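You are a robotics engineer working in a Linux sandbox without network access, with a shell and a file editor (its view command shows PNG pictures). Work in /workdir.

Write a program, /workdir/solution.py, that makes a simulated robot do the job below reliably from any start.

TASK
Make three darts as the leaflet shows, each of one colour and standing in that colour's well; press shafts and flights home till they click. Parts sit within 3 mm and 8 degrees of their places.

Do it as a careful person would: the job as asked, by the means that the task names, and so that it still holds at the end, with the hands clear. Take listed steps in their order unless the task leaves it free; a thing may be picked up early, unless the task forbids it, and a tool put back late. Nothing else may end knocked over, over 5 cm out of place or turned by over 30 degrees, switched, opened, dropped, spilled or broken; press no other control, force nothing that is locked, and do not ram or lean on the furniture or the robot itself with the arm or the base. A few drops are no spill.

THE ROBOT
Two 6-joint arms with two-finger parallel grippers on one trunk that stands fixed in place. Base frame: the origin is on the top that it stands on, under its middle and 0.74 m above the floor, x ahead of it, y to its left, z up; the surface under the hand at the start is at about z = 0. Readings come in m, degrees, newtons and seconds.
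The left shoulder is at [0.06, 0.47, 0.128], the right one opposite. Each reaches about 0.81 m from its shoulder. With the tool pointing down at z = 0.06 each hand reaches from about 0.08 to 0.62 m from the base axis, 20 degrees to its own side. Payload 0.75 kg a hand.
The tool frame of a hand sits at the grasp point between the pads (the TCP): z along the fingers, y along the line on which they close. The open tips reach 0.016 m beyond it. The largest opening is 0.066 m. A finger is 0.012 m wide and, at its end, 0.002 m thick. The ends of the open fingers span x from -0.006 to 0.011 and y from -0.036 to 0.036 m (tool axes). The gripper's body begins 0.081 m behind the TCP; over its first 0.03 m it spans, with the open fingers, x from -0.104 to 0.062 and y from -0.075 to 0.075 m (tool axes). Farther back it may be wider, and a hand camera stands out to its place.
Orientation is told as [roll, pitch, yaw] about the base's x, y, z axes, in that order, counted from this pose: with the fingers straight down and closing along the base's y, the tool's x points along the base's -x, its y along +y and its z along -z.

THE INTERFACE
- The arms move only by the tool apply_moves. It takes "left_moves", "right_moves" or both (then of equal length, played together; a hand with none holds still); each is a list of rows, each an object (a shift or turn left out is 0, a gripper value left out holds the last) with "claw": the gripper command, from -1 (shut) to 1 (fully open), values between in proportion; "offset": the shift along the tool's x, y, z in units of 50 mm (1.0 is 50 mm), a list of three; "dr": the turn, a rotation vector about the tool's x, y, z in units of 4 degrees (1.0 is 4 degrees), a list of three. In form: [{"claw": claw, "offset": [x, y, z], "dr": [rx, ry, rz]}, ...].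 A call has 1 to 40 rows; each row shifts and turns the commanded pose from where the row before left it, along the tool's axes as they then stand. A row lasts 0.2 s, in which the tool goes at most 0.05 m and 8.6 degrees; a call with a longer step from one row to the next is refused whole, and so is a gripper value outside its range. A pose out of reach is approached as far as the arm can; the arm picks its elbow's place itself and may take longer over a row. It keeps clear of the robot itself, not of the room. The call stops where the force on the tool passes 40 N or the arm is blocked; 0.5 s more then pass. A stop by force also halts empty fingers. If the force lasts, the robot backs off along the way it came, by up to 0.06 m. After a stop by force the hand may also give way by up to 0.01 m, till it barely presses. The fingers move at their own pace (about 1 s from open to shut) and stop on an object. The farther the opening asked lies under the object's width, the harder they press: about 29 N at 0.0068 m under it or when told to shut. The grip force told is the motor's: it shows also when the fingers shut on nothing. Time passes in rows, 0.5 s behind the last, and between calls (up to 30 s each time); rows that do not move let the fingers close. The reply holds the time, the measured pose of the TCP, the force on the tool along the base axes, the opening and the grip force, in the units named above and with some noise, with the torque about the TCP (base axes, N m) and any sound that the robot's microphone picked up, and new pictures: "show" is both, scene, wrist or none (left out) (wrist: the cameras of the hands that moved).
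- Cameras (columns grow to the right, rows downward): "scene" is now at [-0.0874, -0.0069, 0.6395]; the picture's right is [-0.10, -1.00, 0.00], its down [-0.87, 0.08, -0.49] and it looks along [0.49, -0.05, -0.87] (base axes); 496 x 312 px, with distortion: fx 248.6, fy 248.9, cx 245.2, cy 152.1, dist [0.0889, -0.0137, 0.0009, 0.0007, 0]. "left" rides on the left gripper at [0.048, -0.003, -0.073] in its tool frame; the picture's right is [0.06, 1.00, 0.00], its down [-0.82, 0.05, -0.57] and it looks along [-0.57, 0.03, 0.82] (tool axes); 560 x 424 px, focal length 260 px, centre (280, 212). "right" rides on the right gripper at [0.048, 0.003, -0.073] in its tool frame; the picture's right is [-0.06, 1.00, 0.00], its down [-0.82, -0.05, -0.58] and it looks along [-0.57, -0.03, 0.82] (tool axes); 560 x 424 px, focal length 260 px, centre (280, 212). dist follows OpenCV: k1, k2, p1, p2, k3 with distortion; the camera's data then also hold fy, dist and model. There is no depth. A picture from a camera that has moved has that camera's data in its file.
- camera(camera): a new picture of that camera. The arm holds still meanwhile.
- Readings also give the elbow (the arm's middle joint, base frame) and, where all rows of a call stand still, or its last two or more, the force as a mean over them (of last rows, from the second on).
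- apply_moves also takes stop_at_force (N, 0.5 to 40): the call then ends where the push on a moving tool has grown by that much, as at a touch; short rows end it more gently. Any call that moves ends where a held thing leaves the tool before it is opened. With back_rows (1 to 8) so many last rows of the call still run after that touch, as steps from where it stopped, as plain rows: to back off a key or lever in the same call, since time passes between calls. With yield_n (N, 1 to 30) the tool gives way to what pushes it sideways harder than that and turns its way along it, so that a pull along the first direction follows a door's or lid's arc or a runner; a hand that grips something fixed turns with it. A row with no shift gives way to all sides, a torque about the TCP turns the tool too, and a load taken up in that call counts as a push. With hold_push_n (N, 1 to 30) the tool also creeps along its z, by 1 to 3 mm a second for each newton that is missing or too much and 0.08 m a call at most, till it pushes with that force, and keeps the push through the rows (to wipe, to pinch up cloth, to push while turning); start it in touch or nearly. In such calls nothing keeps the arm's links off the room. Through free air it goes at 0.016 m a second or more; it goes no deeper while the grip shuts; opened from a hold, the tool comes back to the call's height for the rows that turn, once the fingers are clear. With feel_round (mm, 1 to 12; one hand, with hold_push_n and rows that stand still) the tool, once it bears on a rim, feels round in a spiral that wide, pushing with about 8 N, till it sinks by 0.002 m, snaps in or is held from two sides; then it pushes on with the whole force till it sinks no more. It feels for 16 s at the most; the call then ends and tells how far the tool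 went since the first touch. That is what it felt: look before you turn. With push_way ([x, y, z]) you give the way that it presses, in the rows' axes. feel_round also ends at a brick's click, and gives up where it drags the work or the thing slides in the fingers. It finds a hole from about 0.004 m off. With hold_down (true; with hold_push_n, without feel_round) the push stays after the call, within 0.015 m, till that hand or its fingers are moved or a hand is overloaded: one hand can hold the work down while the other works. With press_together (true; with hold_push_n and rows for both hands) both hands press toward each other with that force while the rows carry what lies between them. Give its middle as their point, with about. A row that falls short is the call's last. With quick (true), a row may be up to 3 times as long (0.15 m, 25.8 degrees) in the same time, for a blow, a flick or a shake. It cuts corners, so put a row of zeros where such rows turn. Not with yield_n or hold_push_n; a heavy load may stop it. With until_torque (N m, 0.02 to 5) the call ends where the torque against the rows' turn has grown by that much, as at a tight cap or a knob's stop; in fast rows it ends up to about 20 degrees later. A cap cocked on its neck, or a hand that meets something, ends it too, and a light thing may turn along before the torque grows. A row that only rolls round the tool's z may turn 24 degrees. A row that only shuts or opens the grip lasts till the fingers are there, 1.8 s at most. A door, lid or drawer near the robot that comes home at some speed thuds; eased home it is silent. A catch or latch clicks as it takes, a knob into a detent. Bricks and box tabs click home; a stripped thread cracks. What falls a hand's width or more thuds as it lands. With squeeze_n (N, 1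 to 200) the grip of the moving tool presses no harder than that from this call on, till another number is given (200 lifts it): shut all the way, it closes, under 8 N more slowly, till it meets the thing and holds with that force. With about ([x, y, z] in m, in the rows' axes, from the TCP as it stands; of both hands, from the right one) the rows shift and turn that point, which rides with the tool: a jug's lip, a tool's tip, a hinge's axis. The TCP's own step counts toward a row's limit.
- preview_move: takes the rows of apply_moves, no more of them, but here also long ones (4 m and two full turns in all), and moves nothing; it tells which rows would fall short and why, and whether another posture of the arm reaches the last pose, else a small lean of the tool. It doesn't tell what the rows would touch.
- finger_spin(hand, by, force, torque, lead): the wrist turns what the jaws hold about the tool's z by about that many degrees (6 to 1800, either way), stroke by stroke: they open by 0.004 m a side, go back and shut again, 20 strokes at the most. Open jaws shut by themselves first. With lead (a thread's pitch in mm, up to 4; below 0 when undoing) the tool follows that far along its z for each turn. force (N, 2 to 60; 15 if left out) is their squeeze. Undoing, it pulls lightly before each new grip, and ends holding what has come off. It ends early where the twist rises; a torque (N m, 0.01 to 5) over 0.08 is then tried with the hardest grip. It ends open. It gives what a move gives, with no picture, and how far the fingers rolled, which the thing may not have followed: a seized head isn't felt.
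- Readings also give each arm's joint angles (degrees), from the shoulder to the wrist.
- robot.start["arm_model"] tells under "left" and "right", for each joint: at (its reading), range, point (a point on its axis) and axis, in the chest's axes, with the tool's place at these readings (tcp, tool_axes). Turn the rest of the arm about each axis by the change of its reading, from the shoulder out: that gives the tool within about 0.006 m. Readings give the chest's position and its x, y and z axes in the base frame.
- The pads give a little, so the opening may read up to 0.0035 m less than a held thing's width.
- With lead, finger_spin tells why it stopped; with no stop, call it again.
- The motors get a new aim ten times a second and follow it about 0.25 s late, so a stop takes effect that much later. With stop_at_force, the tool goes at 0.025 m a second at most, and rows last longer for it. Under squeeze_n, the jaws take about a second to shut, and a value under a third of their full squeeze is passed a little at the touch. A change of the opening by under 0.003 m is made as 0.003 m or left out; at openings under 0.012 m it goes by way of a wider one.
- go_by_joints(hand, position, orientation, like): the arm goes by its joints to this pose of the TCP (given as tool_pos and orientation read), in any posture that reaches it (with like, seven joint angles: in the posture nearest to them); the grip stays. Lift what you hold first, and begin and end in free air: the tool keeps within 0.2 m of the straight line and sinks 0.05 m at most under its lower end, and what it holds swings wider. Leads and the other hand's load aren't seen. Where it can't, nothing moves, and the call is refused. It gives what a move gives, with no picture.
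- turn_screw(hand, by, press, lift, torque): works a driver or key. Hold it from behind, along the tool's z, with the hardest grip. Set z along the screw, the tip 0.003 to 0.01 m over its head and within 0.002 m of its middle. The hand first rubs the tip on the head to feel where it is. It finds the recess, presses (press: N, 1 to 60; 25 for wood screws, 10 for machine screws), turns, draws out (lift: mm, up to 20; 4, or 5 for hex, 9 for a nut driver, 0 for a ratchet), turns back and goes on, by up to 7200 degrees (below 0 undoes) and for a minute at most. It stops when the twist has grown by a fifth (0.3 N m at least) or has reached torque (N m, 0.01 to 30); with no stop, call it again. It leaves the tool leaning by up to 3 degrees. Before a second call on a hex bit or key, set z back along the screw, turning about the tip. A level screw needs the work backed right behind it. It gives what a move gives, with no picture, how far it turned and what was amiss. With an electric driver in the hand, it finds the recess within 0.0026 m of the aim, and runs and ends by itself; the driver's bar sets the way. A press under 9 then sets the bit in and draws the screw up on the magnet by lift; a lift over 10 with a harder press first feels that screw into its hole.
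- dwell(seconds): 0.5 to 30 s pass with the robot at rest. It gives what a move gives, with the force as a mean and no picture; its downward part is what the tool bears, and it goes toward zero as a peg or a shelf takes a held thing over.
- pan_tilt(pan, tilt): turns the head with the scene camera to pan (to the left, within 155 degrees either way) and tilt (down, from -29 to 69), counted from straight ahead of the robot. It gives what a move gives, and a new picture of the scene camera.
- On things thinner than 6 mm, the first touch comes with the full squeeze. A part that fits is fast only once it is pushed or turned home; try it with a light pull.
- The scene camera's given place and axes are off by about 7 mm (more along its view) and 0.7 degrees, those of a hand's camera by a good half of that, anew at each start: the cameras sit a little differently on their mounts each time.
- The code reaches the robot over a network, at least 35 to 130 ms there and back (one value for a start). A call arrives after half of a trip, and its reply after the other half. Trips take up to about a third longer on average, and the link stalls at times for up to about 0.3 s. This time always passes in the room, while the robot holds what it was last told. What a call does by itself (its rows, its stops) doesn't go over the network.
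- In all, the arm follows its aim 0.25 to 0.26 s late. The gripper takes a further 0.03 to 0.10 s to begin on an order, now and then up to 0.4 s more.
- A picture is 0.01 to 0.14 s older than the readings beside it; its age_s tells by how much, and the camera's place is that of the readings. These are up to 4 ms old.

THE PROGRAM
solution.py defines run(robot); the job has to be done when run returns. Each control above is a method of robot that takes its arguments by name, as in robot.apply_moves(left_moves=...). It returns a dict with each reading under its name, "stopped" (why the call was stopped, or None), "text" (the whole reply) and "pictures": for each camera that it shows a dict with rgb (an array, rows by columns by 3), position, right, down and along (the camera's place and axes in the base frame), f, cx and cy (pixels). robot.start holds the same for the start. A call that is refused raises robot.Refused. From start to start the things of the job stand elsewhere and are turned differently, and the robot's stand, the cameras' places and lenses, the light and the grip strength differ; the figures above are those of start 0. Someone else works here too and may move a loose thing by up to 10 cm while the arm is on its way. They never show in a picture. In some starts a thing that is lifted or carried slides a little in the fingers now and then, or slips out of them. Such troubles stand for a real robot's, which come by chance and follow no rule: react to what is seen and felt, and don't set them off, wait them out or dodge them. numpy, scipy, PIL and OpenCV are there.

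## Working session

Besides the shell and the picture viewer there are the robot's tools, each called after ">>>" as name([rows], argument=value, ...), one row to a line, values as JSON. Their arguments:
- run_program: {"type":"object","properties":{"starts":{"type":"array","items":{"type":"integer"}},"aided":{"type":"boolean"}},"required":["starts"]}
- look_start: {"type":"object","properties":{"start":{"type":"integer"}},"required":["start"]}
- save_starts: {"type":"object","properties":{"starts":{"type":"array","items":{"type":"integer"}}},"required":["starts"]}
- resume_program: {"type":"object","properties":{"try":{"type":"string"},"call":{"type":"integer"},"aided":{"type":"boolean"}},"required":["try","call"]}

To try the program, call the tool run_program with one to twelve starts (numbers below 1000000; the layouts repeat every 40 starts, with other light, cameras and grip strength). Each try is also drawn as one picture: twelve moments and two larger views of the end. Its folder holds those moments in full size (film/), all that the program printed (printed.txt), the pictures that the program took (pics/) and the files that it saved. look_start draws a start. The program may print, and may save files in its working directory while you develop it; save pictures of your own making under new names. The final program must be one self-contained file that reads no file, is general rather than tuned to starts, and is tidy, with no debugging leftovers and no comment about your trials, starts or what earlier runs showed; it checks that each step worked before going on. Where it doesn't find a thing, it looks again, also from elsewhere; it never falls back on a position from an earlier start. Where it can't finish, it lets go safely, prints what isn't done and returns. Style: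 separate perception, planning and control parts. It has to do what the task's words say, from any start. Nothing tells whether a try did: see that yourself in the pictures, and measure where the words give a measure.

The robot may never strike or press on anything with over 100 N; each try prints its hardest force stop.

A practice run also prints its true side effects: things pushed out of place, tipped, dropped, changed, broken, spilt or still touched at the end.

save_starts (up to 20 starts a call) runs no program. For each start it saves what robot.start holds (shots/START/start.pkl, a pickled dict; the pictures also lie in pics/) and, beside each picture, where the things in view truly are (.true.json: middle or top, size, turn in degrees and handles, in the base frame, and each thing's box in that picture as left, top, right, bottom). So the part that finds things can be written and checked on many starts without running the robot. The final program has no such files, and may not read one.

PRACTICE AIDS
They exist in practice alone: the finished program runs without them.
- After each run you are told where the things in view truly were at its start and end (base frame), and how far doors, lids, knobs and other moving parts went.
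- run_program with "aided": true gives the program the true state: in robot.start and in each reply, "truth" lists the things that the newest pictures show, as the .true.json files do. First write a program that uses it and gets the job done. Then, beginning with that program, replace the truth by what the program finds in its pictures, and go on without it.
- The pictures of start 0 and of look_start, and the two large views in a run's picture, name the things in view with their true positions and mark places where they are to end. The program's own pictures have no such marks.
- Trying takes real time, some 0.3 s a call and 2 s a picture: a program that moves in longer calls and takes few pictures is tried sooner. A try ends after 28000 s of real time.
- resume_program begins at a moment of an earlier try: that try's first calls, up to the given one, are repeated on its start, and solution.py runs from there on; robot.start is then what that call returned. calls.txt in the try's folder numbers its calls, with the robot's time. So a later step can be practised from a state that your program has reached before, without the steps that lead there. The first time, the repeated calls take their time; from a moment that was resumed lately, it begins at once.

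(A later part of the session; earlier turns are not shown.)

```bash
cd /workdir; cat src/50_parts.py
```

```text
# =============================================================================
# Perception: the parts
# =============================================================================

@dataclass(eq=False)
class Fit:
    """A pose of a part that is being fitted to pictures.

    The pose may differ from `start` by a twist about `pivot` of the size `spread`.
    For a part in a hand, both are given in that hand's tool frame.
    """
    part: Part
    start: np.ndarray
    pivot: np.ndarray
    spread: np.ndarray
    hand: str = None
    state: np.ndarray = field(default_factory=lambda: np.zeros(6))
    outline: Counter = field(default_factory=Counter)       # per view: how much of it should show
    matched: Counter = field(default_factory=Counter)       # per view: how much of it does show

    def carrier(self, view):
        return view.tools[self.hand] if self.hand else np.eye(4)

    def pose(self):
        return self.pivot @ nudge(self.state) @ invert(self.pivot) @ self.start

    def solid(self, view):
        return self.part.kind.solid.at(self.carrier(view) @ self.pose())

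    def adopt(self):
        """Gives the part the fitted pose."""
        if self.hand:
            self.part.held = self.pose()
        else:
            self.part.pose, self.part.views = self.pose(), [view for view, _ in self.matched.most_common(5)]

    def support(self, views=None):
        """The share of the visible outline that the pictures bear out."""
        views = views or list(self.outline)
        return sum(self.matched[view] for view in views) / (sum(self.outline[view] for view in views) + 2)


def resting_fit(part, pose, slack=4 * MM):
    """A fit for a part that stands or lies on something."""
    axis = pose[:3, 2]
    if abs(axis[2]) > 0.8:
        lean = (0.7 if part.kind is WELL or part.kind.holes and not part.dart else 3) * DEG
        spin = 15 * DEG if part.kind is FLIGHT else 1e-6
        return Fit(part, pose, shift(pose[:3, 3]), np.array([slack, slack, MM, lean, lean, spin]))
    pivot = shift(carry(pose, Z * part.kind.length / 2)) @ turn(Z * yaw_of(axis))
    rise, roll, pitch = (3, 12, 6) if part.kind is FLIGHT else (0.7, 1e-6, 2)
    return Fit(part, pose, pivot, np.array([slack, slack, rise * MM, roll * DEG, pitch * DEG, 15 * DEG]))


def part_edges(view, part, pose, reach, hiders, alike):
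    """Edges of a part's outline, and of the rim and the mouth of each bored end that faces the camera."""
    kind = part.kind
    found = [find_edges(view, kind.painted.at(pose), part.colour, reach, hiders=hiders, alike=alike)]
    for end in kind.holes:
        facing = unit(view.eye - carry(pose, kind.rims[end].centre)) @ pose[:3, 2] * (2 * end - 1)
        if facing > 0.15:
            found.append(find_edges(view, kind.rims[end].at(pose), 'any', min(reach, 3), hiders=hiders))
        if facing > 0.4:
            found.append(find_edges(view, kind.mouths[end].at(pose), 'any', min(reach, 3), hollow=True, hiders=hiders))
    return [edges for edges in found if edges]


def refine(fits, views, scene, reaches=(5, 3, 2, 2), wobble=0.5 * MM):
    """Fits poses jointly to the edges in the views, and returns their states' covariance.

    Each view may be shifted by about `wobble` and may show things a little too wide,
    and each part may be a little thicker than its model.
    """
    fitted = [fit.part for fit in fits]
    still = [(part.colour, part.solid()) for part in scene.others() if part not in fitted]
    rings = [(colour, scene.well(colour).solid()) for colour in COLOURS]
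    tops = scene.tops(sunk=MM)
    middle = fits[0].solid(views[-1]).centre
    wobbles = [0.25 + wobble * view.focal / np.linalg.norm(middle - view.eye) for view in views]
    spread = np.concatenate([fit.spread for fit in fits] + [(size, size, 0.3) for size in wobbles]
                            + [[0.15 * MM] * len(fits)])
    state = np.zeros(len(spread))
    poses = 6 * len(fits)
    state[:poses] = np.concatenate([fit.state for fit in fits])
    covariance = np.diag(spread ** 2)
    for reach in reaches:
        sightings = []
        for (j, view), (i, fit) in itertools.product(enumerate(views), enumerate(fits)):
            around = still + [(other.part.colour, other.solid(view)) for other in fits if other is not fit]
            hiders = scene.fixtures + [solid for _, solid in around]
            if fit.part.kind is not WELL:
                hiders, around = hiders + tops, around + rings
            for edges in part_edges(view, fit.part, fit.carrier(view) @ fit.pose(), reach + wobbles[j], hiders,
                                    [solid for colour, solid in around if colour == fit.part.colour]):
                rows = np.zeros((len(edges.weights), len(spread)))
                pivot = fit.carrier(view) @ fit.pivot @ shift(fit.state[:3])
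                rows[:, 6 * i:6 * i + 6] = edges.rows @ twist_map(pivot)
                rows[:, poses + 3 * j:poses + 3 * j + 3] = np.c_[edges.normals, np.ones(len(rows))]
                rows[:, i - len(fits)] = edges.swelling
                sightings.append((fit, view, edges, rows, edges.offsets - rows[:, poses:] @ state[poses:]))
        for fit in fits:
            fit.outline, fit.matched = Counter(), Counter()
        if not sightings:
            break
        step, covariance = robust_step(
            np.vstack([rows for *_, rows, _ in sightings]),
            np.concatenate([offsets for *_, offsets in sightings]),
            np.concatenate([edges.weights * edges.found for _, _, edges, _, _ in sightings]),
            state, spread, reach / 4)
        state += step
        for i, fit in enumerate(fits):
            fit.state = state[6 * i:6 * i + 6].copy()
        for fit, view, edges, rows, offsets in sightings:
            fit.outline[view] += edges.weights.sum()
            fit.matched[view] += edges.weights @ (edges.found & (np.abs(offsets - rows @ step) < 1.2))
    return covariance[:poses, :poses]


def silhouette(view, solid, corner, shape):
    """The pixels that a solid covers in a window of the picture."""
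    mask = np.zeros(shape, np.uint8)
    for corners in solid.pieces():
        pixels = np.clip(view.project(corners)[0] - corner, -2000, 2000)
        cv2.fillConvexPoly(mask, cv2.convexHull((pixels * 8).round().astype(np.int32)), 1, shift=3)
    return mask.astype(bool)


def resting_turns(kind):
    """The ways in which a kind of part may be turned when it rests on a level top."""
    yaws = np.arange(0, 180 if kind is COLLAR else 360, 5 if kind is SHAFT else 15) * DEG
    if kind is FLIGHT:
        lying = [turn(Y * 85 * DEG) @ turn(Z * roll * DEG) for roll in (0, 30, 60, 90)]
    else:
        lying = [turn(Y * 90 * DEG)]
    standing = {NOSE: [np.eye(4), turn(Y * np.pi)], COLLAR: [np.eye(4)]}.get(kind, [])
    return [turn(Z * yaw) @ turned for yaw in yaws for turned in lying] + standing


def poses_for_blob(view, blob, kind, scene):
    """Resting poses of a kind of part that would look like a blob: standing, and the likeliest lying."""
    corner = blob.min(0) - 25
    patch = np.zeros(np.ptp(blob, axis=0)[::-1] + 51, bool)
    patch[tuple((blob - corner).T[::-1])] = True
    rated = []
    for turned in resting_turns(kind):
        solid = kind.painted.at(turned)
        middle = carry(turned, Z * (0.44 * kind.length if kind is FLIGHT else kind.painted.centre[2]))
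        for floor in (0.0, BOARD_TOP, STAND_TOP):
            place = view.at_height(blob.mean(0), floor + middle[2] - solid.points[:, 2].min())
            if any(scene.floor(place + aside * 6 * MM) == floor for aside in (X, Y, -X, -Y)):
                covered = silhouette(view, solid.at(shift(place - middle)), corner, patch.shape)
                rated.append(((covered & patch).sum() / (covered | patch).sum(), floor,
                              shift(place - middle) @ turned))
    chosen = []
    for overlap, floor, pose in sorted(rated, key=lambda entry: (abs(entry[2][2, 2]) < 0.9, -entry[0])):
        if overlap > 0.3 and all(floor != other_floor or np.abs(pose - other)[:3, :3].max() > 0.6
                                 for other_floor, other in chosen):
            chosen.append((floor, pose))
    return [pose for _, pose in chosen[:6 if kind is NOSE else 4]]


def is_explained(view, blob, colour, scene):
    """Whether a blob shows something known, or something beyond the working area."""
    points = np.array([view.at_height(pixel, -MM) for pixel in blob[::len(blob) // 12]])
    known = [scene.leaflet] + [part.solid() for part in scene.others() if part.colour == colour]
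    if colour in COLOURS:
        known.append(RING.at(scene.stand @ shift(WELL_PLACES[colour])))
    covered = np.any([solid.blocks(view.eye, points, 2 * MM) for solid in known + TRUNK + view.hands], axis=0)
    outside = (np.abs(points[:, :2] - (0.3, 0)) > (0.42, 0.64)).any(1)
    size = np.ptp(blob, axis=0).max() / view.focal * np.linalg.norm(points.mean(0) - view.eye)
    return (covered | outside).mean() > 0.6 or not 6 * MM < size < 0.2


def hole_evidence(part, pose, views, scene):
    """How well the pictures agree that the part's ends are dark just where it has holes."""
    kind, evidence = part.kind, 0.0
    hiders = scene.things(part) + scene.tops(sunk=MM)
    for view, end in itertools.product(views, (0, 1) if kind.holes else ()):
        face = pose @ shift(Z * end * kind.length)
        points = carry(face, np.vstack([circle(1.2 * MM, 0, 8), circle(0.75 * kind.radius, 0, 8)]))
        sight = view.eye - face[:3, 3]
        size = view.focal * kind.radius * (2 * end - 1) * (face[:3, 2] @ sight) / (sight @ sight)
        pixels = view.project(points)[0]
        if size > 2.5 and view.frames(pixels).all() and not any(
                solid.blocks(view.eye, points).any() for solid in hiders + view.hands):
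            middle, rim = np.log(view.sample(pixels.reshape(2, 8, 2)).mean(2) + 6)
            darkness = np.clip(np.median(rim) - middle.mean() - 0.15, -0.15, 0.15)
            evidence += min(size, 10) * darkness * (1 if end in kind.holes else -1)
    return evidence


def plug_evidence(pose, views):
    """How well the pictures agree that a shaft's lower end is the dark one."""
    points = carry(pose, np.outer(np.array([3, 6, 9, 123, 126, 129]) * MM, Z))
    evidence = 0.0
    for view in views:
        pixels = view.project(points)[0]
        if view.frames(pixels).all() and not any(solid.blocks(view.eye, points).any() for solid in view.hands):
            plug, beyond = np.log(view.sample(pixels.reshape(2, 3, 2)).mean((1, 2)) + 6)
            evidence += np.clip(beyond - plug, -0.5, 0.5)
    return evidence


def rating(fit, scene):
    part, pose, views = fit.part, fit.pose(), list(fit.outline)
    ends = 4 * plug_evidence(pose, views) if part.kind is SHAFT else hole_evidence(part, pose, views, scene)
    return sum(fit.matched.values()) * fit.support() + 8 * ends


def is_convincing(fit):
    """Whether two views, or one near one, show most of a fitted outline."""
    good = [fit.matched[view] for view in fit.outline if fit.support([view]) > 0.5]
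    return fit.support() > 0.5 and (len(good) > 1 or sum(good) > 14)


def seat_fits(part, seat):
    """Fits for a part that is in its seat, or cocked there."""
    leans = [0 * Z, *circle(18 * DEG, 0, 6)] if part.kind is NOSE else [0 * Z]
    spins = (0, 30, 60, 90) if part.kind is FLIGHT else (0,)
    spread = np.array([2 * MM, 2 * MM, 3 * MM, 3 * DEG, 3 * DEG, 15 * DEG if part.kind is FLIGHT else 1e-6])
    return [Fit(part, seat @ turn(lean) @ turn(Z * spin * DEG), shift(seat[:3, 3]), spread)
            for lean in leans for spin in spins]


def is_seated(pose, seat):
    return (np.linalg.norm((pose - seat)[:3, 3] * (1, 1, 0.7)) < 4 * MM
            and angle_between(pose[:3, 2], seat[:3, 2]) < 8 * DEG)


def find_parts(scene, views):
    """Looks in the views for the missing parts: in the rack, in a seat where they were last, or anywhere."""
    def accept(fits, source=None):
        for fit in fits:
            if source:
                refine([fit], [source], scene, (4, 3))
            if not source or fit.support() > 0.35:
                refine([fit], views, scene)
        best = max(fits, key=lambda fit: rating(fit, scene), default=None)
        found = best is not None and is_convincing(best)
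        if found:
            best.adopt()
        return found

    for part, dart in itertools.product(scene.missing(), COLOURS):
        if part.pose is None and part.colour in (dart, 'brass') and scene.wanted(dart) is part.kind:
            seat = scene.seat(dart)
            if part.last is not None and np.linalg.norm((part.last - seat[:3, 3])[:2]) < 30 * MM:
                if accept(seat_fits(part, seat)) and is_seated(part.pose, seat):
                    part.dart, part.pose = dart, seat @ turn(Z * yaw_of((invert(seat) @ part.pose)[:, 0]))
    for part in scene.missing():
        if part.kind is SHAFT:
            accept([resting_fit(part, scene.boards[0] @ shift(hole), 1.5 * MM) for hole in RACK_HOLES])
    for colour in (*COLOURS, 'brass'):
        blobs = [(view, blob) for view in views for blob in view.blobs(colour)
                 if view.frames(blob, 1).all()]
        for view, blob in sorted(blobs, key=lambda entry: -len(entry[1])):
            missing = {part.kind: part for part in scene.missing() if part.colour == colour}
            if missing and not is_explained(view, blob, colour, scene):
                accept([resting_fit(part, pose) for part in missing.values()
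                        for pose in poses_for_blob(view, blob, part.kind, scene)], view)


def confirm(part, views, scene):
    """Refines a resting part's pose by new views: True if they show it there, False if not, else None."""
    fit = resting_fit(part, part.pose)
    refine([fit], views, scene)
    if sum(fit.outline.values()) < 8:
        return None
    if fit.support() < 0.4:
        return False
    refine([fit], part.views + views, scene, (3, 2))
    if fit.support(views) < 0.4:
        return False
    fit.adopt()
    return True


def held_fit(part, slide=0.0, swing=0.0):
    """A fit for a carried part, which may have slid along its axis and swung between the pads."""
    pivot = shift(carry(part.held, Z * (part.kind.lowest_grip + 6 * MM)) * (1, 0, 1))
    start = pivot @ turn(Y * swing) @ invert(pivot) @ part.held @ shift(Z * slide)
    spread = np.array([2 * MM, 0.3 * MM, 2 * MM, 0.7 * DEG, 4 * DEG, 0.7 * DEG])
    if part.kind is FLIGHT:
        pivot[:3, :3] = start[:3, :3] @ turn(Z * (yaw_of(start[1, :2]) - 90 * DEG))[:3, :3]
        spread[5] = 10 * DEG
    return Fit(part, start, pivot, spread, part.hand)


def measure_held(part, views, scene):
    """Updates how a part sits in the fingers, and tells whether the views show it there.

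    A new way of sitting has to explain the pictures clearly better than the believed one.
    """
    def merit(fit):
        return sum(fit.matched.values()) * fit.support() * (1.12 if fit is fits[0] else 1)

    fits = []
    for slide in (0, 5 * MM, -5 * MM):
        for swing in (0, 9, -9, 18, -18, 28, -28):
            fits.append(held_fit(part, slide, swing * DEG))
            refine(fits[-1:], views, scene, (7, 4, 3, 2))
        best = max(fits, key=merit)
        if best.support() > 0.65:
            break
    if best.support() > 0.45:
        best.adopt()
    return best.support() > 0.45


class Alignment:
    """A carried part and what it is to enter, fitted together to all the views taken of them."""

    def __init__(self, part, target, scene):
        self.part, self.target, self.scene = part, target, scene
        self.fits = [held_fit(part), resting_fit(target, target.pose, 1.2 * MM)]
        self.views = []

    def add(self, views):
        """Updates both poses, and returns the covariance of the level offset between end and mouth."""
        self.views += views
        covariance = refine(self.fits, self.views, self.scene, wobble=MM)
        for fit in self.fits:
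            dbg('    support', fit.part, fit.support(views), [round(v) for v in fit.outline.values()], fit.state[:3] / MM, fit.state[3:] / DEG)
            if fit.support(views) < 0.3:
                raise Setback(f'the {fit.part} is not seen where it should be')
            fit.adopt()
        tool = views[-1].tools[self.part.hand]
        rows = [np.c_[np.eye(3), np.cross(np.eye(3), point).T] @ twist_map(pivot) for point, pivot in (
            (carry(tool, self.part.held[:3, 3]), tool @ self.fits[0].pivot),
            (self.target.point(1), self.fits[1].pivot))]
        offset = np.c_[rows[0], -rows[1]][:2]
        return offset @ covariance @ offset.T
```

```bash
cd /workdir; cat src/60_routes.py src/65_grips.py
```

```text
# =============================================================================
# Planning: ways through free space
# =============================================================================

ROUTE_MARGIN = 22 * MM


def least_gap(solids, obstacles, enough):
    for solid, obstacle in itertools.product(solids, obstacles):
        enough = solid.gap(obstacle, enough)
        if enough < 0:
            break
    return enough


def stride(arm, start, end):
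    """Roughly how far the fastest point of the hand goes between two postures."""
    change = np.abs(end - start)
    move = twist_of(invert(arm.pose(start)) @ arm.pose(end))
    return max(np.linalg.norm(move[:3]), 0.3 * np.linalg.norm(move[3:]),
               0.4 * change[:3].max(), 0.25 * change[3:].max())


def straight(arm, start, end, step):
    """Joint angles along a straight line between two tool poses, or None if it leaves the reach."""
    move = twist_of(invert(start) @ end)
    count = int(max(np.linalg.norm(move[:3]), 0.2 * np.linalg.norm(move[3:])) / step) + 1
    path = [arm.joints_for(start @ nudge(move * (i + 1) / count)) for i in range(count)]
    return None if any(joints is None for joints in path) else path


def strain(joints):
    """How awkward a posture is: stretched, near the wrist's dead point or near a joint's limit."""
    degrees = joints / DEG
    excess = ((55 - degrees[2]) / 25, (degrees[2] - 145) / 20, (35 - degrees[4]) / 15,
              (degrees[4] - 105) / 14, (abs(degrees[5]) - 130) / 35, (abs(degrees[3]) - 20) / 70)
    return sum(max(0.0, share) ** 2 for share in excess)


def home_joints(arm):
    """A raised posture over the arm's own side of the table."""
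    return np.array([-22 * arm.side, -10, 94, 0, 92, 0]) * DEG


def plan_route(arm, start, end, opening, obstacles, load=None):
    """Postures that lead from start to end clear of the obstacles, or None.

    `load` is a solid in the tool's frame. Next to its ends the route need not be
    clearer than the ends themselves are.
    """
    def room(joints):
        solids = arm.solids(joints, opening) + ([load.at(arm.pose(joints))] if load else [])
        return least_gap(solids, obstacles, ROUTE_MARGIN)

    ends = [(joints, min(room(joints), ROUTE_MARGIN) * 0.8 - 2 * MM) for joints in (start, end)]
    checked = {}

    def clear(a, b):
        key = (a.tobytes(), b.tobytes())
        if key not in checked:
            between = np.linspace(a, b, int(stride(arm, a, b) / (18 * MM)) + 2)
            checked[key] = all(
                room(joints) >= min(ROUTE_MARGIN, *(gap + 0.12 * stride(arm, joints, near)
                                                    for near, gap in ends))
                for joints in itertools.chain(between[2::4], between[::4], between[1::2]))
        return checked[key]

    def escapes(joints):
        tool = arm.pose(joints)
        inward = unit((arm.shoulder - tool[:3, 3]) * (1, 1, 0))
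        moves = [Z * 0.04, Z * 0.09, Z * 0.16, inward * 0.06 + Z * 0.05, inward * 0.08 + Z * 0.12,
                 -tool[:3, 2] * 0.06, -tool[:3, 2] * 0.12, -X * 0.06 + Z * 0.03]
        found = [arm.joints_for(shift(move) @ tool) for move in moves]
        return [[]] + [[posture] for posture in found if posture is not None]

    if clear(start, end):
        return [end]
    middle = (start + end) / 2
    overhead = [np.r_[middle[0], np.array(lift) * DEG, 0, middle[4:]] for lift in ((-4, 88), (-4, 65))]
    middles = [[], [home_joints(arm)]] + [[posture] for posture in overhead]
    routes = [[start] + a + b + c + [end]
              for a, b, c in itertools.product(escapes(start), middles, escapes(end))]
    routes.sort(key=lambda route: sum(stride(arm, a, b) + 0.04 for a, b in zip(route, route[1:])))
    for route in routes:
        legs = sorted(zip(route, route[1:]), key=lambda leg: np.abs(leg[1] - leg[0]).sum())
        if all(clear(a, b) for a, b in legs):
            return route[1:]
    return None


def survey_joints(arm):
    """Raised postures that show the whole side of the table and turn every joint widely."""
    postures = ((-62, 6, 89, -4, 105, -82), (-7, 13, 86, -43, 108, -111), (-19, -9, 113, -43, 102, 11),
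                (-16, 15, 83, -39, 93, 96), (-11, -3, 98, -4, 95, 79), (-30, -2, 93, 6, 97, 81),
                (-59, -4, 99, 30, 85, 58), (-39, -2, 106, 49, 88, 124), (-25, 2, 96, 29, 91, 63))
    return np.array(postures) * (arm.side, 1, 1, arm.side, 1, arm.side) * DEG


# =============================================================================
# Planning: grips, places and viewpoints
# =============================================================================

STAND_OFF = 45 * MM         # open fingers come and go by this much along their length
LIFT = 35 * MM
HOVER = 27 * MM             # a part first stops this far above the mouth that it is to enter
FINGER_ROOM = 7 * MM        # between each open finger and the part
TIP_MIDDLE, TIP_HALF_WIDTH = 2.7 * MM, 6.2 * MM
TILTS = np.array([0, 12, 24, 34, 44, 54, 64, 76, 90]) * DEG
SPINS = [turn(Z * angle * DEG) for angle in range(0, 360, 15)]


@dataclass
class Goal:
    """Where a part is to be put."""
    poses: list             # any of these will do
    depth: float = 0.0      # how far it goes down from the mouth
    target: Part = None     # what it goes into or over
    pressed: bool = False
    slides: tuple = (0.0,)  # how far it may be left to slide by itself


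@dataclass
class Transfer:
    """A way of taking a part to a goal."""
    cost: float
    hand: str
    pose: np.ndarray        # of the part, end over end if it is taken that way
    tool: np.ndarray
    opening: float


def cheapest(options, surcharge, limit=np.inf):
    """The best of (cost, item) pairs once a dear surcharge is added, worked out only where needed."""
    best = (limit, None)
    for cost, item in sorted(options, key=lambda option: option[0]):
        if cost >= best[0]:
            break
        best = min(best, (cost + surcharge(item), item), key=lambda option: option[0])
    return best


def goal_for(scene, dart):
    """The Goal of a dart's next part."""
    kind = scene.wanted(dart)
    host, depth = STEPS[kind]
    return Goal([scene.seat(dart) @ spin for spin in SPINS], depth, scene.fitted(dart, host),
                kind in (SHAFT, FLIGHT), (0, 18 * MM, 36 * MM) if kind is COLLAR else (0,))


def resting_goal(kind, turns, spot):
    """The Goal of resting on a spot, turned in any of these ways."""
    solids = [kind.solid.at(pose) for pose in turns]
    return Goal([shift(spot - np.r_[solid.centre[:2], solid.points[:, 2].min() - 0.5 * MM]) @ pose
                 for pose, solid in zip(turns, solids)])


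def end_over_end(kind, pose):
    return pose @ shift(Z * kind.length) @ turn(Y * np.pi)


@functools.lru_cache(maxsize=None)
def grip_pose(kind, tilt, room):
    """The tool's pose in a part's frame, and the length of the part that the pads surely touch.

    The fingers lean by `tilt` from the part's axis and end within `room` beyond it.
    """
    axis = np.outer(np.arange(0, kind.length, 0.25 * MM), Z)
    best = (-1.0, None)
    farthest = min(8 * MM, room - TIP_HALF_WIDTH * abs(np.cos(tilt)))
    for beyond in np.linspace(min(farthest, 0), farthest, 9):
        tip = (np.sign(tilt) * beyond, 0, kind.lowest_grip + TIP_HALF_WIDTH * abs(np.sin(tilt)))
        tool = shift(tip) @ tool_turn(0, tilt) @ shift((-TIP_MIDDLE, 0, -TIP))
        touched = []
        for error in (-1.5 * MM, 0, 1.5 * MM):
            x, _, z = carry(invert(tool), axis + X * error).T
            touched.append(np.sum((z < TIP) & (np.abs(x - TIP_MIDDLE) < TIP_HALF_WIDTH + 0.15 * (TIP - z))))
        best = max(best, (np.mean(touched + [min(touched)]) * 0.25 * MM, tool), key=lambda option: option[0])
    return best[1], best[0]


def squared(kind, held):
    """How a part sits in the tool's frame once the pads have drawn it into their middle plane."""
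    pivot = shift(carry(held, Z * (kind.lowest_grip + 6 * MM)))
    righted = turn(np.cross(held[:3, 2], unit(held[:3, 2] * (1, 0, 1))))
    return shift(pivot[:3, 3] * (1, 0, 1)) @ righted @ invert(pivot) @ held


def crowding(gap, wanted):
    """The cost of having less room than wanted."""
    return np.inf if gap < 0.3 * MM else 6 * max(0.0, 1 - gap / wanted) ** 3


class Station:
    """A tool pose where a part is taken or left, with the ways there: empty from behind, loaded from above."""

    def __init__(self, arm, tool, rise, width, opening):
        self.arm, self.tool = arm, tool
        rises = np.linspace(0, rise, int(rise / 0.05) + 2)[1:]
        self.openings = [opening] * 3 + [width] * len(rises)
        self.postures, self.strain = [], np.inf
        for pose in itertools.chain((tool @ shift(-Z * back * STAND_OFF) for back in (0, 1, 0.4)),
                                    (shift(Z * height) @ tool for height in rises)):
            self.postures.append(arm.joints_for(pose))
            if self.postures[-1] is None:
                return
        if max(np.abs(joints - self.postures[0]).max() for joints in self.postures) < 50 * DEG:
            self.strain = max(map(strain, self.postures))

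    def crowding(self, things, tops):
        """The cost of nearby things. The fingers alone may come close to the tops."""
        worst = 0.0
        for joints, opening in zip(self.postures, self.openings):
            solids = self.arm.solids(joints, opening)
            worst = max(worst, crowding(least_gap(solids[:2], tops, 1.5 * MM), 1.5 * MM),
                        crowding(least_gap(solids[:2], things, 9 * MM), 9 * MM),
                        crowding(least_gap(solids[2:], things + tops, 26 * MM) - 4 * MM, 22 * MM))
            if worst == np.inf:
                break
        return worst


def plan_place(scene, arm, part, held, goal, limit=np.inf):
    """The cost and the Station for taking a part, held so in the tool's frame, to its goal."""
    width = 2 * part.kind.radius
    under = [other for other in scene.others(part)
             if goal.target and other.dart and other.dart == goal.target.dart and other.kind is not SHAFT]
    things = scene.fixtures + [other.solid() for other in scene.others(part) if other not in under]
    tops = scene.tops() + [other.solid() for other in under]
    options = []
    for pose, slide in itertools.product(goal.poses, goal.slides):
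        station = Station(arm, shift(Z * slide) @ pose @ invert(held), max(goal.depth - slide + HOVER, LIFT),
                          width, width + FINGER_ROOM)
        if station.strain < np.inf:
            give = goal.pressed * arm.torques(station.postures[0], -20 * Z, pose[:3, 3]) / STIFFNESS
            options.append((station.strain + give @ give / (5 * DEG) ** 2 + (slide / (35 * MM)) ** 2, station))
    return cheapest(options, lambda station: station.crowding(things, tops), limit)


def grips_on(part, pose, tilt, floors):
    """The costs, tool poses and openings for taking a part, as if at `pose`, with the fingers leaning so."""
    width = 2 * part.kind.radius
    if part.stands():
        spins, heights = SPINS, [1.0]
    else:
        spins = [turn(Z * (yaw_of(pose[2, :2]) + (side + lean) * DEG))
                 for side in (0, 180) for lean in (0, 8, -8, 15, -15, 22, -22, 30, -30, 42, -42)]
        heights = [part.point(0.75)[2] - floor for floor in floors]
    for spin, share, height in itertools.product(spins, (1, 0.5), heights):
        opening, slant = width + 2 * share * FINGER_ROOM, abs((pose @ spin)[2, 1])
        room = (height - 1.2 * MM - slant * (opening / 2 + 2 * MM)) / np.sqrt(1 - slant ** 2)
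        grip, touched = grip_pose(part.kind, tilt, min(round(room * 2000) / 2000, 0.02))
        tool = pose @ spin @ grip
        if touched > 2 * MM and tool[2, 2] < 0.2:
            yield 3 * max(0.0, 1 - touched / (12 * MM)) ** 2 + 3 * (1 - share) + 8 * slant ** 2, tool, opening


def plan_transfer(scene, arms, part, goal, either_end=False):
    """The best way for one hand to take a part to its goal, or None."""
    kind, things, tops = part.kind, scene.things(part), scene.tops()
    floors = {scene.floor(part.point(0.75) + aside) for aside in circle(18 * MM, 0, 12)}
    ways = [(part.pose, goal)]
    if kind is COLLAR:
        ways.append((end_over_end(kind, part.pose), goal))
    elif kind is NOSE and either_end:
        ways.append((end_over_end(kind, part.pose), Goal([end_over_end(kind, pose) for pose in goal.poses])))
    best = Transfer(30.0, None, None, None, 0)
    for tilt, (hand, arm), (pose, aim) in itertools.product(np.r_[TILTS, -TILTS[1:]], arms.items(), ways):
        stations = [(cost, Station(arm, tool, LIFT, 2 * kind.radius, opening))
                    for cost, tool, opening in grips_on(part, pose, tilt, floors) if cost < best.cost]
        cost, pick = cheapest([(cost + station.strain, station) for cost, station in stations],
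                              lambda station: station.crowding(things, tops), best.cost)
        if pick:
            more, place = plan_place(scene, arm, part, invert(pick.tool) @ pose, aim, best.cost - cost)
            if place:
                best = Transfer(cost + more, hand, pose if aim is goal else part.pose, pick.tool, pick.openings[0])
    return best if best.hand else None


def spare_places(scene, arm, part, near):
    """Clear level spots that are handy for an arm, the roomiest and nearest to a point first."""
    things = scene.things(part)
    spots = []
    for x, y in itertools.product(np.arange(0.14, 0.45, 0.025), np.arange(-0.4, 0.41, 0.025)):
        spot = np.array([x, y, scene.floor((x, y))])
        room = min(thing.distance(spot[None] + Z * 10 * MM)[0] for thing in things + scene.tops()[:1])
        if (room > 0.04 and 0.3 < np.linalg.norm(spot - arm.shoulder) < 0.48
                and all(scene.floor(spot + aside) == spot[2] for aside in circle(0.035, 0, 8))):
            spots.append((np.linalg.norm(spot - near) - 2 * min(room, 0.08), spot))
    return [spot for _, spot in sorted(spots, key=lambda entry: entry[0])]


def plan_detour(scene, arms, part, goal):
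    """A Transfer that puts a part down where it is better placed for its goal, and that Goal; or None."""
    kind, present = part.kind, part.pose
    upright = part.stands() and kind.holes and (kind is COLLAR or present[2, 2] > 0)
    for arm in sorted(arms.values(), key=lambda arm: np.linalg.norm(arm.shoulder - present[:3, 3])):
        spots = spare_places(scene, arm, part, part.point(0.5))
        for spot, aside in itertools.product(spots[:12:4], (0, 40 * DEG, -40 * DEG)):
            inward = turn(Z * (yaw_of(arm.shoulder - spot) + aside))
            if upright:
                turns = SPINS
            elif kind is FLIGHT and not part.stands():
                turns = [inward @ turn(Z * -yaw_of(present[:, 2])) @ present]
            else:
                turns = [inward @ turn(Y * 90 * DEG) @ spin for spin in SPINS]
            spare = resting_goal(kind, turns, spot)
            first = plan_transfer(scene, arms, part, spare, either_end=True)
            if first:
                part.pose = spare.poses[0]
                second = plan_transfer(scene, arms, part, goal)
                part.pose = present
                if second and second.cost < 8:
                    return first, spare
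    return None


def plan_set_down(scene, arm, part, tool):
    """The Goal for leaving a carried part on a clear spot, as it hangs or with the hand plumb; or None."""
    hanging = tool @ part.held
    plumb = tool_turn(0, 0) @ part.held
    for spot in spare_places(scene, arm, part, hanging[:3, 3])[:12:2]:
        goal = resting_goal(part.kind, [spin @ pose for spin in SPINS[::2] for pose in (hanging, plumb)], spot)
        if plan_place(scene, arm, part, part.held, goal)[1]:
            return goal
    return None


def viewing_poses():
    """Tool poses whose camera sees the origin, each with the camera's place."""
    poses = []
    for heading, dip, roll, off_axis in itertools.product(range(0, 360, 20), (12, 28, 45, 65),
                                                          (0, 45, -45, 90, -90, 180), (12, 30, 46, 60)):
        sight = tool_turn(heading * DEG, (90 - dip) * DEG, roll * DEG)
        for distance in (0.14, 0.19, 0.26):
            camera = sight @ shift(-Z * distance)
            poses.append((camera[:3, 3], camera @ turn(Y * off_axis * DEG) @ shift(-CAMERA_PLACE)))
    return [(eye, tool) for eye, tool in poses if tool[2, 2] < 0.1]


VIEWING_POSES = viewing_poses()


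def side_on(across):
    """The wish for a near, low view at right angles to a level direction."""
    return lambda eye: (4 * (unit(eye[:2]) @ unit(across[:2])) ** 2 + 3 * unit(eye)[2] ** 2
                        + (np.linalg.norm(eye) / 0.17) ** 2)


def end_on(axis):
    """The wish for a near view of either end of something that lies."""
    return lambda eye: 8 * (1 - abs(unit(eye) @ axis)) + 2 * (np.linalg.norm(eye) / 0.17) ** 2


def fresh_side(spot, views, dip, distance):
    """The wish for a view of a spot from another side than that of earlier views."""
    return lambda eye: (8 * (unit(eye)[2] - np.sin(dip)) ** 2 + 8 * (np.linalg.norm(eye) / distance - 1) ** 2
                        + sum(4 * max(0.0, unit(eye) @ unit(view.eye - spot)) ** 4 for view in views))


def search_spots(near):
    """Spots all over the working area, the nearest to a point first."""
    spots = [np.array([x, y, 0]) for x in (0.08, 0.26, 0.44) for y in (-0.4, -0.2, 0, 0.2, 0.4)]
    return sorted(spots, key=lambda spot: np.linalg.norm(spot - near))


def plan_view(arm, present, marks, wish, obstacles, hiders, shunned=()):
    """A posture from which the open hand's camera sees the marks, or None.

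    `wish` gives the cost of a camera place, as seen from the marks' middle.
    """
    middle, options = marks.mean(0), []
    for eye, tool in VIEWING_POSES:
        cost = wish(eye)
        joints = arm.joints_for(shift(middle) @ tool) if cost < 8 else None
        if joints is not None and not any(np.abs(joints - other).max() < 15 * DEG for other in shunned):
            options.append((cost + 0.5 * strain(joints) + 0.3 * np.abs(joints - present).max(), joints))

    def surcharge(joints):
        eye = carry(arm.pose(joints), CAMERA_PLACE)
        hidden = np.any([solid.blocks(eye, marks) for solid in hiders], axis=0).mean()
        if hidden > 0.7:
            return np.inf
        gap = least_gap(arm.solids(joints, FULL_OPENING), obstacles, 40 * MM)
        return 8 * hidden ** 2 + crowding(gap - 12 * MM, 28 * MM)

    return cheapest(options, surcharge, 14)[1]
```

```bash
cd /workdir; cat src/70_rig.py; cat dev/tail.py; cat dev/build.sh dev/sub.py dev/k.sh dev/st.py
```

```text
# =============================================================================
# Control: moving soft joints accurately
# =============================================================================

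PLAY = np.array([0.05, 0.5, 0.35, 0.18, 0.2, 0.16]) * DEG      # friction lag of a moving joint


class Rig:
    """The link to the robot.

    A joint trails its command by a steady sag, and by its friction against the
    way it last went. Both are added to the commands, and the sag is learnt anew
    from each free move.
    """

    def __init__(self, robot):
        self.robot = robot
        self.arms = {hand: Arm(hand) for hand in HANDS}
        self.clicks = 0
        self._note(robot.start)
        self.gains = {hand: np.ones(3) for hand in HANDS}
        self.command = dict(self.joints)
        self.aim = dict(self.joints)
        self.freedom = dict.fromkeys(HANDS, 1.0)
        self.sag = {hand: np.zeros(6) for hand in HANDS}
        self.way = {hand: np.zeros(6) for hand in HANDS}
        self.asked = {hand: self.opening(hand) for hand in HANDS}

    def _note(self, reply):
        self.reply = reply
        self.clicks += any(sound in str(reply.get('heard')) for sound in ('snap', 'click'))
        self.joints = {hand: arm.read_joints(reply) for hand, arm in self.arms.items()}

    def _play(self, rows, **options):
        """One call of apply_moves with rows for each hand."""
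        try:
            self._note(self.robot.apply_moves(**{hand + '_moves': rows[hand] for hand in rows}, **options))
        except self.robot.Refused as refusal:
            raise Setback(f'a move was refused: {refusal}') from None
        if self.reply['stopped']:
            for hand in rows:
                self.command[hand] = self.aim[hand] = self.joints[hand]
                self.freedom[hand] = 0
            raise Setback(f'a move was stopped: {self.reply["stopped"]}')

    def tool(self, hand):
        return self.arms[hand].pose(self.joints[hand])

    def opening(self, hand):
        return self.reply[hand + '_opening']

    def lift_force(self, hand):
        """How hard something pushes the hand up, the joints' friction included."""
        return self.reply[hand + '_contact_force'][2]

    def solids(self, hand):
        return self.arms[hand].solids(self.joints[hand], self.opening(hand))

    def look(self, *hands):
        """Lets the arms come to rest and returns a view from each of these hands."""
        self._play({hand: [{}] for hand in hands}, show='wrist')
        return [View(self.reply, hand, self.arms, self.gains[hand]) for hand in hands]

    def balance(self, views):
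        """Sets each camera's white balance by these views, and applies it to them."""
        for hand in HANDS:
            own = [view for view in views if view.hand == hand]
            gains = colour_gains([view.image for view in own])
            self.gains[hand] = self.gains[hand] * gains
            for view in own:
                view.balance(gains)

    def _rows(self, hand, commands, start):
        """Rows of apply_moves through commanded postures, and the posture after each row."""
        arm, rows, reached = self.arms[hand], [], []
        for end in commands:
            for count in itertools.count(1):
                postures = np.linspace(start, end, count + 1)
                poses = [arm.nominal_pose(joints) for joints in postures]
                moves = np.array([twist_of(invert(a) @ b) for a, b in zip(poses, poses[1:])])
                if (np.linalg.norm(moves.reshape(-1, 2, 3), axis=2) < (0.042, 8 * DEG)).all():
                    break
            rows += [{'offset': (move[:3] / 0.05).tolist(), 'dr': (move[3:] / (4 * DEG)).tolist()}
                     for move in moves]
            reached += list(postures[1:])
            start = end
        return rows, reached

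    def reaches(self, hand, path):
        """Whether the robot itself finds a path from its present posture in reach."""
        rows, _ = self._rows(hand, path, self.command[hand])
        while len(rows) > 40:
            first, second = (nudge(np.r_[np.array(row['offset']) * 0.05, np.array(row['dr']) * 4 * DEG])
                             for row in rows[:2])
            move = twist_of(first @ second)
            rows[:2] = [{'offset': (move[:3] / 0.05).tolist(), 'dr': (move[3:] / (4 * DEG)).tolist()}]
        return 'short' not in self.robot.preview_move(**{hand + '_moves': rows})['text']

    def _send(self, hand, commands):
        """Plays commanded postures."""
        rows, reached = self._rows(hand, commands, self.command[hand])
        rows[0]['claw'] = float(np.clip(2 * self.asked[hand] / FULL_OPENING - 1, -1, 1))
        for first in range(0, len(rows), 40):
            self._play({hand: rows[first:first + 40]})
            self.command[hand] = reached[:first + 40][-1]

    def follow(self, hand, path, opening=None, freedom=1.0):
        """Moves through postures, one row each at least.

        `freedom` is how far the readings after the move tell the sag: 0 if it may end in touch.
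        """
        if opening is not None:
            self.asked[hand] = opening
        way, commands = self.way[hand], []
        sag = np.clip(self.command[hand] - self.joints[hand] - PLAY * way, -3 * DEG, 3 * DEG)
        self.sag[hand] += self.freedom[hand] * (sag - self.sag[hand])
        here = self.origin(hand)
        for joints in path:
            moving = np.abs(joints - here) > 0.05 * DEG
            way[moving] = np.sign(joints - here)[moving]
            here = np.where(moving, joints, here)
            commands.append(joints + self.sag[hand] + PLAY * way)
        self.aim[hand], self.freedom[hand] = path[-1], freedom
        self._send(hand, commands)

    def origin(self, hand):
        """The posture that the next move counts from."""
        return self.joints[hand] if self.freedom[hand] == 1 else self.aim[hand]

    def glide(self, hand, *tools, step=12 * MM, **how):
        """Moves the tool through poses along straight lines."""
        arm, path = self.arms[hand], []
        for start, end in zip((arm.pose(self.origin(hand)), *tools), tools):
            leg = straight(arm, start, end, step)
            if leg is None:
                raise NoWay(f'the {hand} hand cannot reach that far')
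            path += leg
        self.follow(hand, path, **how)

    def settle(self, hand, tool, point, back, tolerance):
        """Brings the tool to a pose, and a point in its frame to within tolerances along x, y and z.

        Friction makes small steps erratic, so a miss is mended by going `back` and coming again.
        """
        approach = [shift(back * share) @ tool for share in (1, 1, 0.75, 0.5, 0.25, 0)]
        for widening in (1, 1, 1.2, 1.4, 1.7, 2, 2.5, 3):
            self.glide(hand, *approach, freedom=0.6)
            miss = carry(self.tool(hand), point) - carry(tool, point)
            dbg('   settle', miss / MM)
            if np.linalg.norm(miss / tolerance) < widening:
                return

    def push(self, hand, tool, force):
        """Exerts that much more force, and draws the tool back to the pose that it is to keep meanwhile.

        Only the shoulder and the elbow give way under load; the wrist is held by its friction.
        """
        arm, joints = self.arms[hand], self.joints[hand]
        kept = arm.joints_for(tool)
        give = arm.torques(joints, force, tool[:3, 3]) / STIFFNESS * (1, 1, 1, 0, 0, 0)
        self.freedom[hand] = 0
        self._send(hand, [self.command[hand] + give + (0 if kept is None else 0.7 * (kept - joints))])

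    def relax(self, hand):
        """Takes all push off, the hand staying where it is."""
        self.aim[hand], self.freedom[hand] = self.joints[hand], 0
        self.way[hand][:] = 0
        self._send(hand, [self.joints[hand] + self.sag[hand]])

    def grip(self, hand, opening):
        """Sets the fingers, the arm staying as it is, and returns the opening reached."""
        self.asked[hand] = opening
        self._send(hand, [self.command[hand]])
        self.freedom[hand] = 0
        return self.opening(hand)



# ---------------- development only ----------------
import pickle, time, traceback
np.set_printoptions(precision=1, suppress=True, linewidth=200)
_LOG = []; _TILES = []; _STATE = {}; _OUT = []
def dbg(*a, watch=None):
    r = _LOG[-1][2] if _LOG else {}
    _OUT.append('%4d %5.1f ' % (len(_LOG), _STATE.get('clock', 0)) + ' '.join('%.2f' % x if isinstance(x, float) else str(x) for x in a))
    if watch:
        part, target, views = watch
        if r.get('truth'):
            errs = []
            for p in (part, target):
                if p is None or not (p.hand or p.pose is not None): continue
                c = carry(views[-1].tools[p.hand] @ p.held if p.hand else p.pose, Z * p.kind.length / 2)
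                if p.kind is WELL:
                    T = [carry(flat_pose(*t['centre'][:2], (t['yaw'] + 90) * DEG), WELL_PLACES[p.colour] + Z * STAND_TOP) for t in r['truth'] if t['name'] == 'dart stand']; tilt = [0]
                else:
                    T = [np.array(t['centre']) for t in r['truth'] if p.kind.name in t['name'] and p.colour in t['name']]; tilt = [t.get('tilt') for t in r['truth'] if p.kind.name in t['name'] and p.colour in t['name']]
                if T: i = np.argmin([np.linalg.norm(c - t) for t in T]); errs.append((c - T[i]) / MM); _OUT[-1] += ' | err %s t%s' % (errs[-1], tilt[i])
            if len(errs) == 2: _OUT[-1] += ' REL %s' % (errs[0] - errs[1])
        for v in views:
            sol = [p.kind.solid.at(v.tools[p.hand] @ p.held if p.hand else p.pose) for p in (part, target) if p is not None and (p.hand or p.pose is not None)]
            c = v.project(target.point(1) if target is not None and target.pose is not None else sol[0].centre)[0]; R, S = 55, 2
            c = np.clip(c, (R, R - 20), v.size - R)
            M = np.array([[S, 0, (R - c[0]) * S], [0, S, (R - c[1]) * S]])
            t = cv2.warpAffine(v.image[..., ::-1], M, (2 * R * S, 2 * R * S), flags=cv2.INTER_CUBIC)
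            for so in sol:
                for q in v.project(visible_outline(v, so)[0])[0]:
                    x, y = (M @ np.r_[q, 1]).round().astype(int)
                    if 0 <= x < 2 * R * S and 0 <= y < 2 * R * S: t[y, x] = 255
            cv2.putText(t, '%d %s' % (len(_LOG), v.hand[0]), (2, 14), 0, 0.5, (0, 255, 255), 1); _TILES.append(t)
class _Proxy:
    def __init__(self, robot): self._r = robot; self.start = robot.start; self.Refused = robot.Refused
    def __getattr__(self, name):
        f = getattr(self._r, name)
        def call(**k):
            r = f(**k); _LOG.append((name, k, r)); _STATE['clock'] = r.get('clock', _STATE.get('clock', 0)) or 0
            return r
        return call
class _P(pickle.Pickler):
    def persistent_id(self, o):
        if isinstance(o, type) and globals().get(o.__name__) is o: return o.__name__
        if isinstance(o, Kind): return o.name.upper()
        if isinstance(o, _Proxy): return 'robot'
class _U(pickle.Unpickler):
    def persistent_load(self, n): return _STATE['robot'] if n == 'robot' else globals()[n]
def _save(*state):
    if 'robot' in _STATE: _P(open('state%d.pkl' % len(_LOG), 'wb')).dump(state); dbg('saved', len(_LOG))
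def _load(tag, n):
    import glob
    return _U(open(glob.glob('/workdir/runs/*%s*/state%d.pkl' % (tag, n))[0], 'rb')).load()
_run = run
def run(robot):
    t = time.process_time()
    _STATE['robot'] = _Proxy(robot)
    try: _run(_STATE['robot'])
    except BaseException: _OUT.append(traceback.format_exc()); print(traceback.format_exc()[-600:])
    _OUT.append('cpu %.0f s, clock %.0f' % (time.process_time() - t, _STATE['clock']))
    open('trace.txt', 'w').write('\n'.join(_OUT) + '\n')
    pickle.dump((robot.start, _LOG), open('log.pkl', 'wb'))
    for k in range(0, len(_TILES), 48):
        T = _TILES[k:k + 48]; T += [T[0] * 0] * (-len(T) % 8)
        cv2.imwrite('tiles%d.png' % (k // 48), np.vstack([np.hstack(T[i:i + 8]) for i in range(0, len(T), 8)]))
#!/bin/bash
# builds dev/lib.py from the sources; with an argument also solution.py (optionally with an extra tail file)
cd /workdir; cat src/*.py > dev/lib.py
if [ "$1" = "sol" ]; then cat dev/lib.py $2 > solution.py; fi
def sub(f,a,b):
    f='/workdir/'+f; s=open(f).read(); assert s.count(a)==1,(f,a,s.count(a)); open(f,'w').write(s.replace(a,b))
def between(f,a,b,new):
    f='/workdir/'+f; s=open(f).read(); i=s.index(a); j=s.index(b,i) if b else len(s); open(f,'w').write(s[:i]+new+s[j:])
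#!/bin/bash
# key lines of a run's trace between two call numbers; optional extra regex
d=$(ls -d /workdir/runs/*${1} | tail -1)
awk -v a=${2:-0} -v b=${3:-99999} '$1+0>=a && $1+0<=b' $d/trace.txt | grep -E " by |DETOUR|SETBACK|JAM|NOCLICK|search|inspect|review|Traceback|Error|cpu ${4:+|$4}" | cut -c1-${W:-150}
import sys,pickle,glob,time
sys.path.insert(0,'/workdir/dev')
from lib import *
import lib
np.set_printoptions(precision=1,suppress=True,linewidth=200)
lib.dbg=lambda *a,**k:None
class U(pickle.Unpickler):
    def persistent_load(s,n): return None if n=='robot' else getattr(lib,n)
def rundir(tag): return sorted(glob.glob('/workdir/runs/*%s'%tag))[-1]
def states(tag): return sorted(int(f.split('state')[-1][:-4]) for f in glob.glob(rundir(tag)+'/state*.pkl'))
def state(tag,n):
    n=max(k for k in states(tag) if k<=n); return U(open(rundir(tag)+'/state%d.pkl'%n,'rb')).load()
def logof(tag): return pickle.load(open(rundir(tag)+'/log.pkl','rb'))[1]
```

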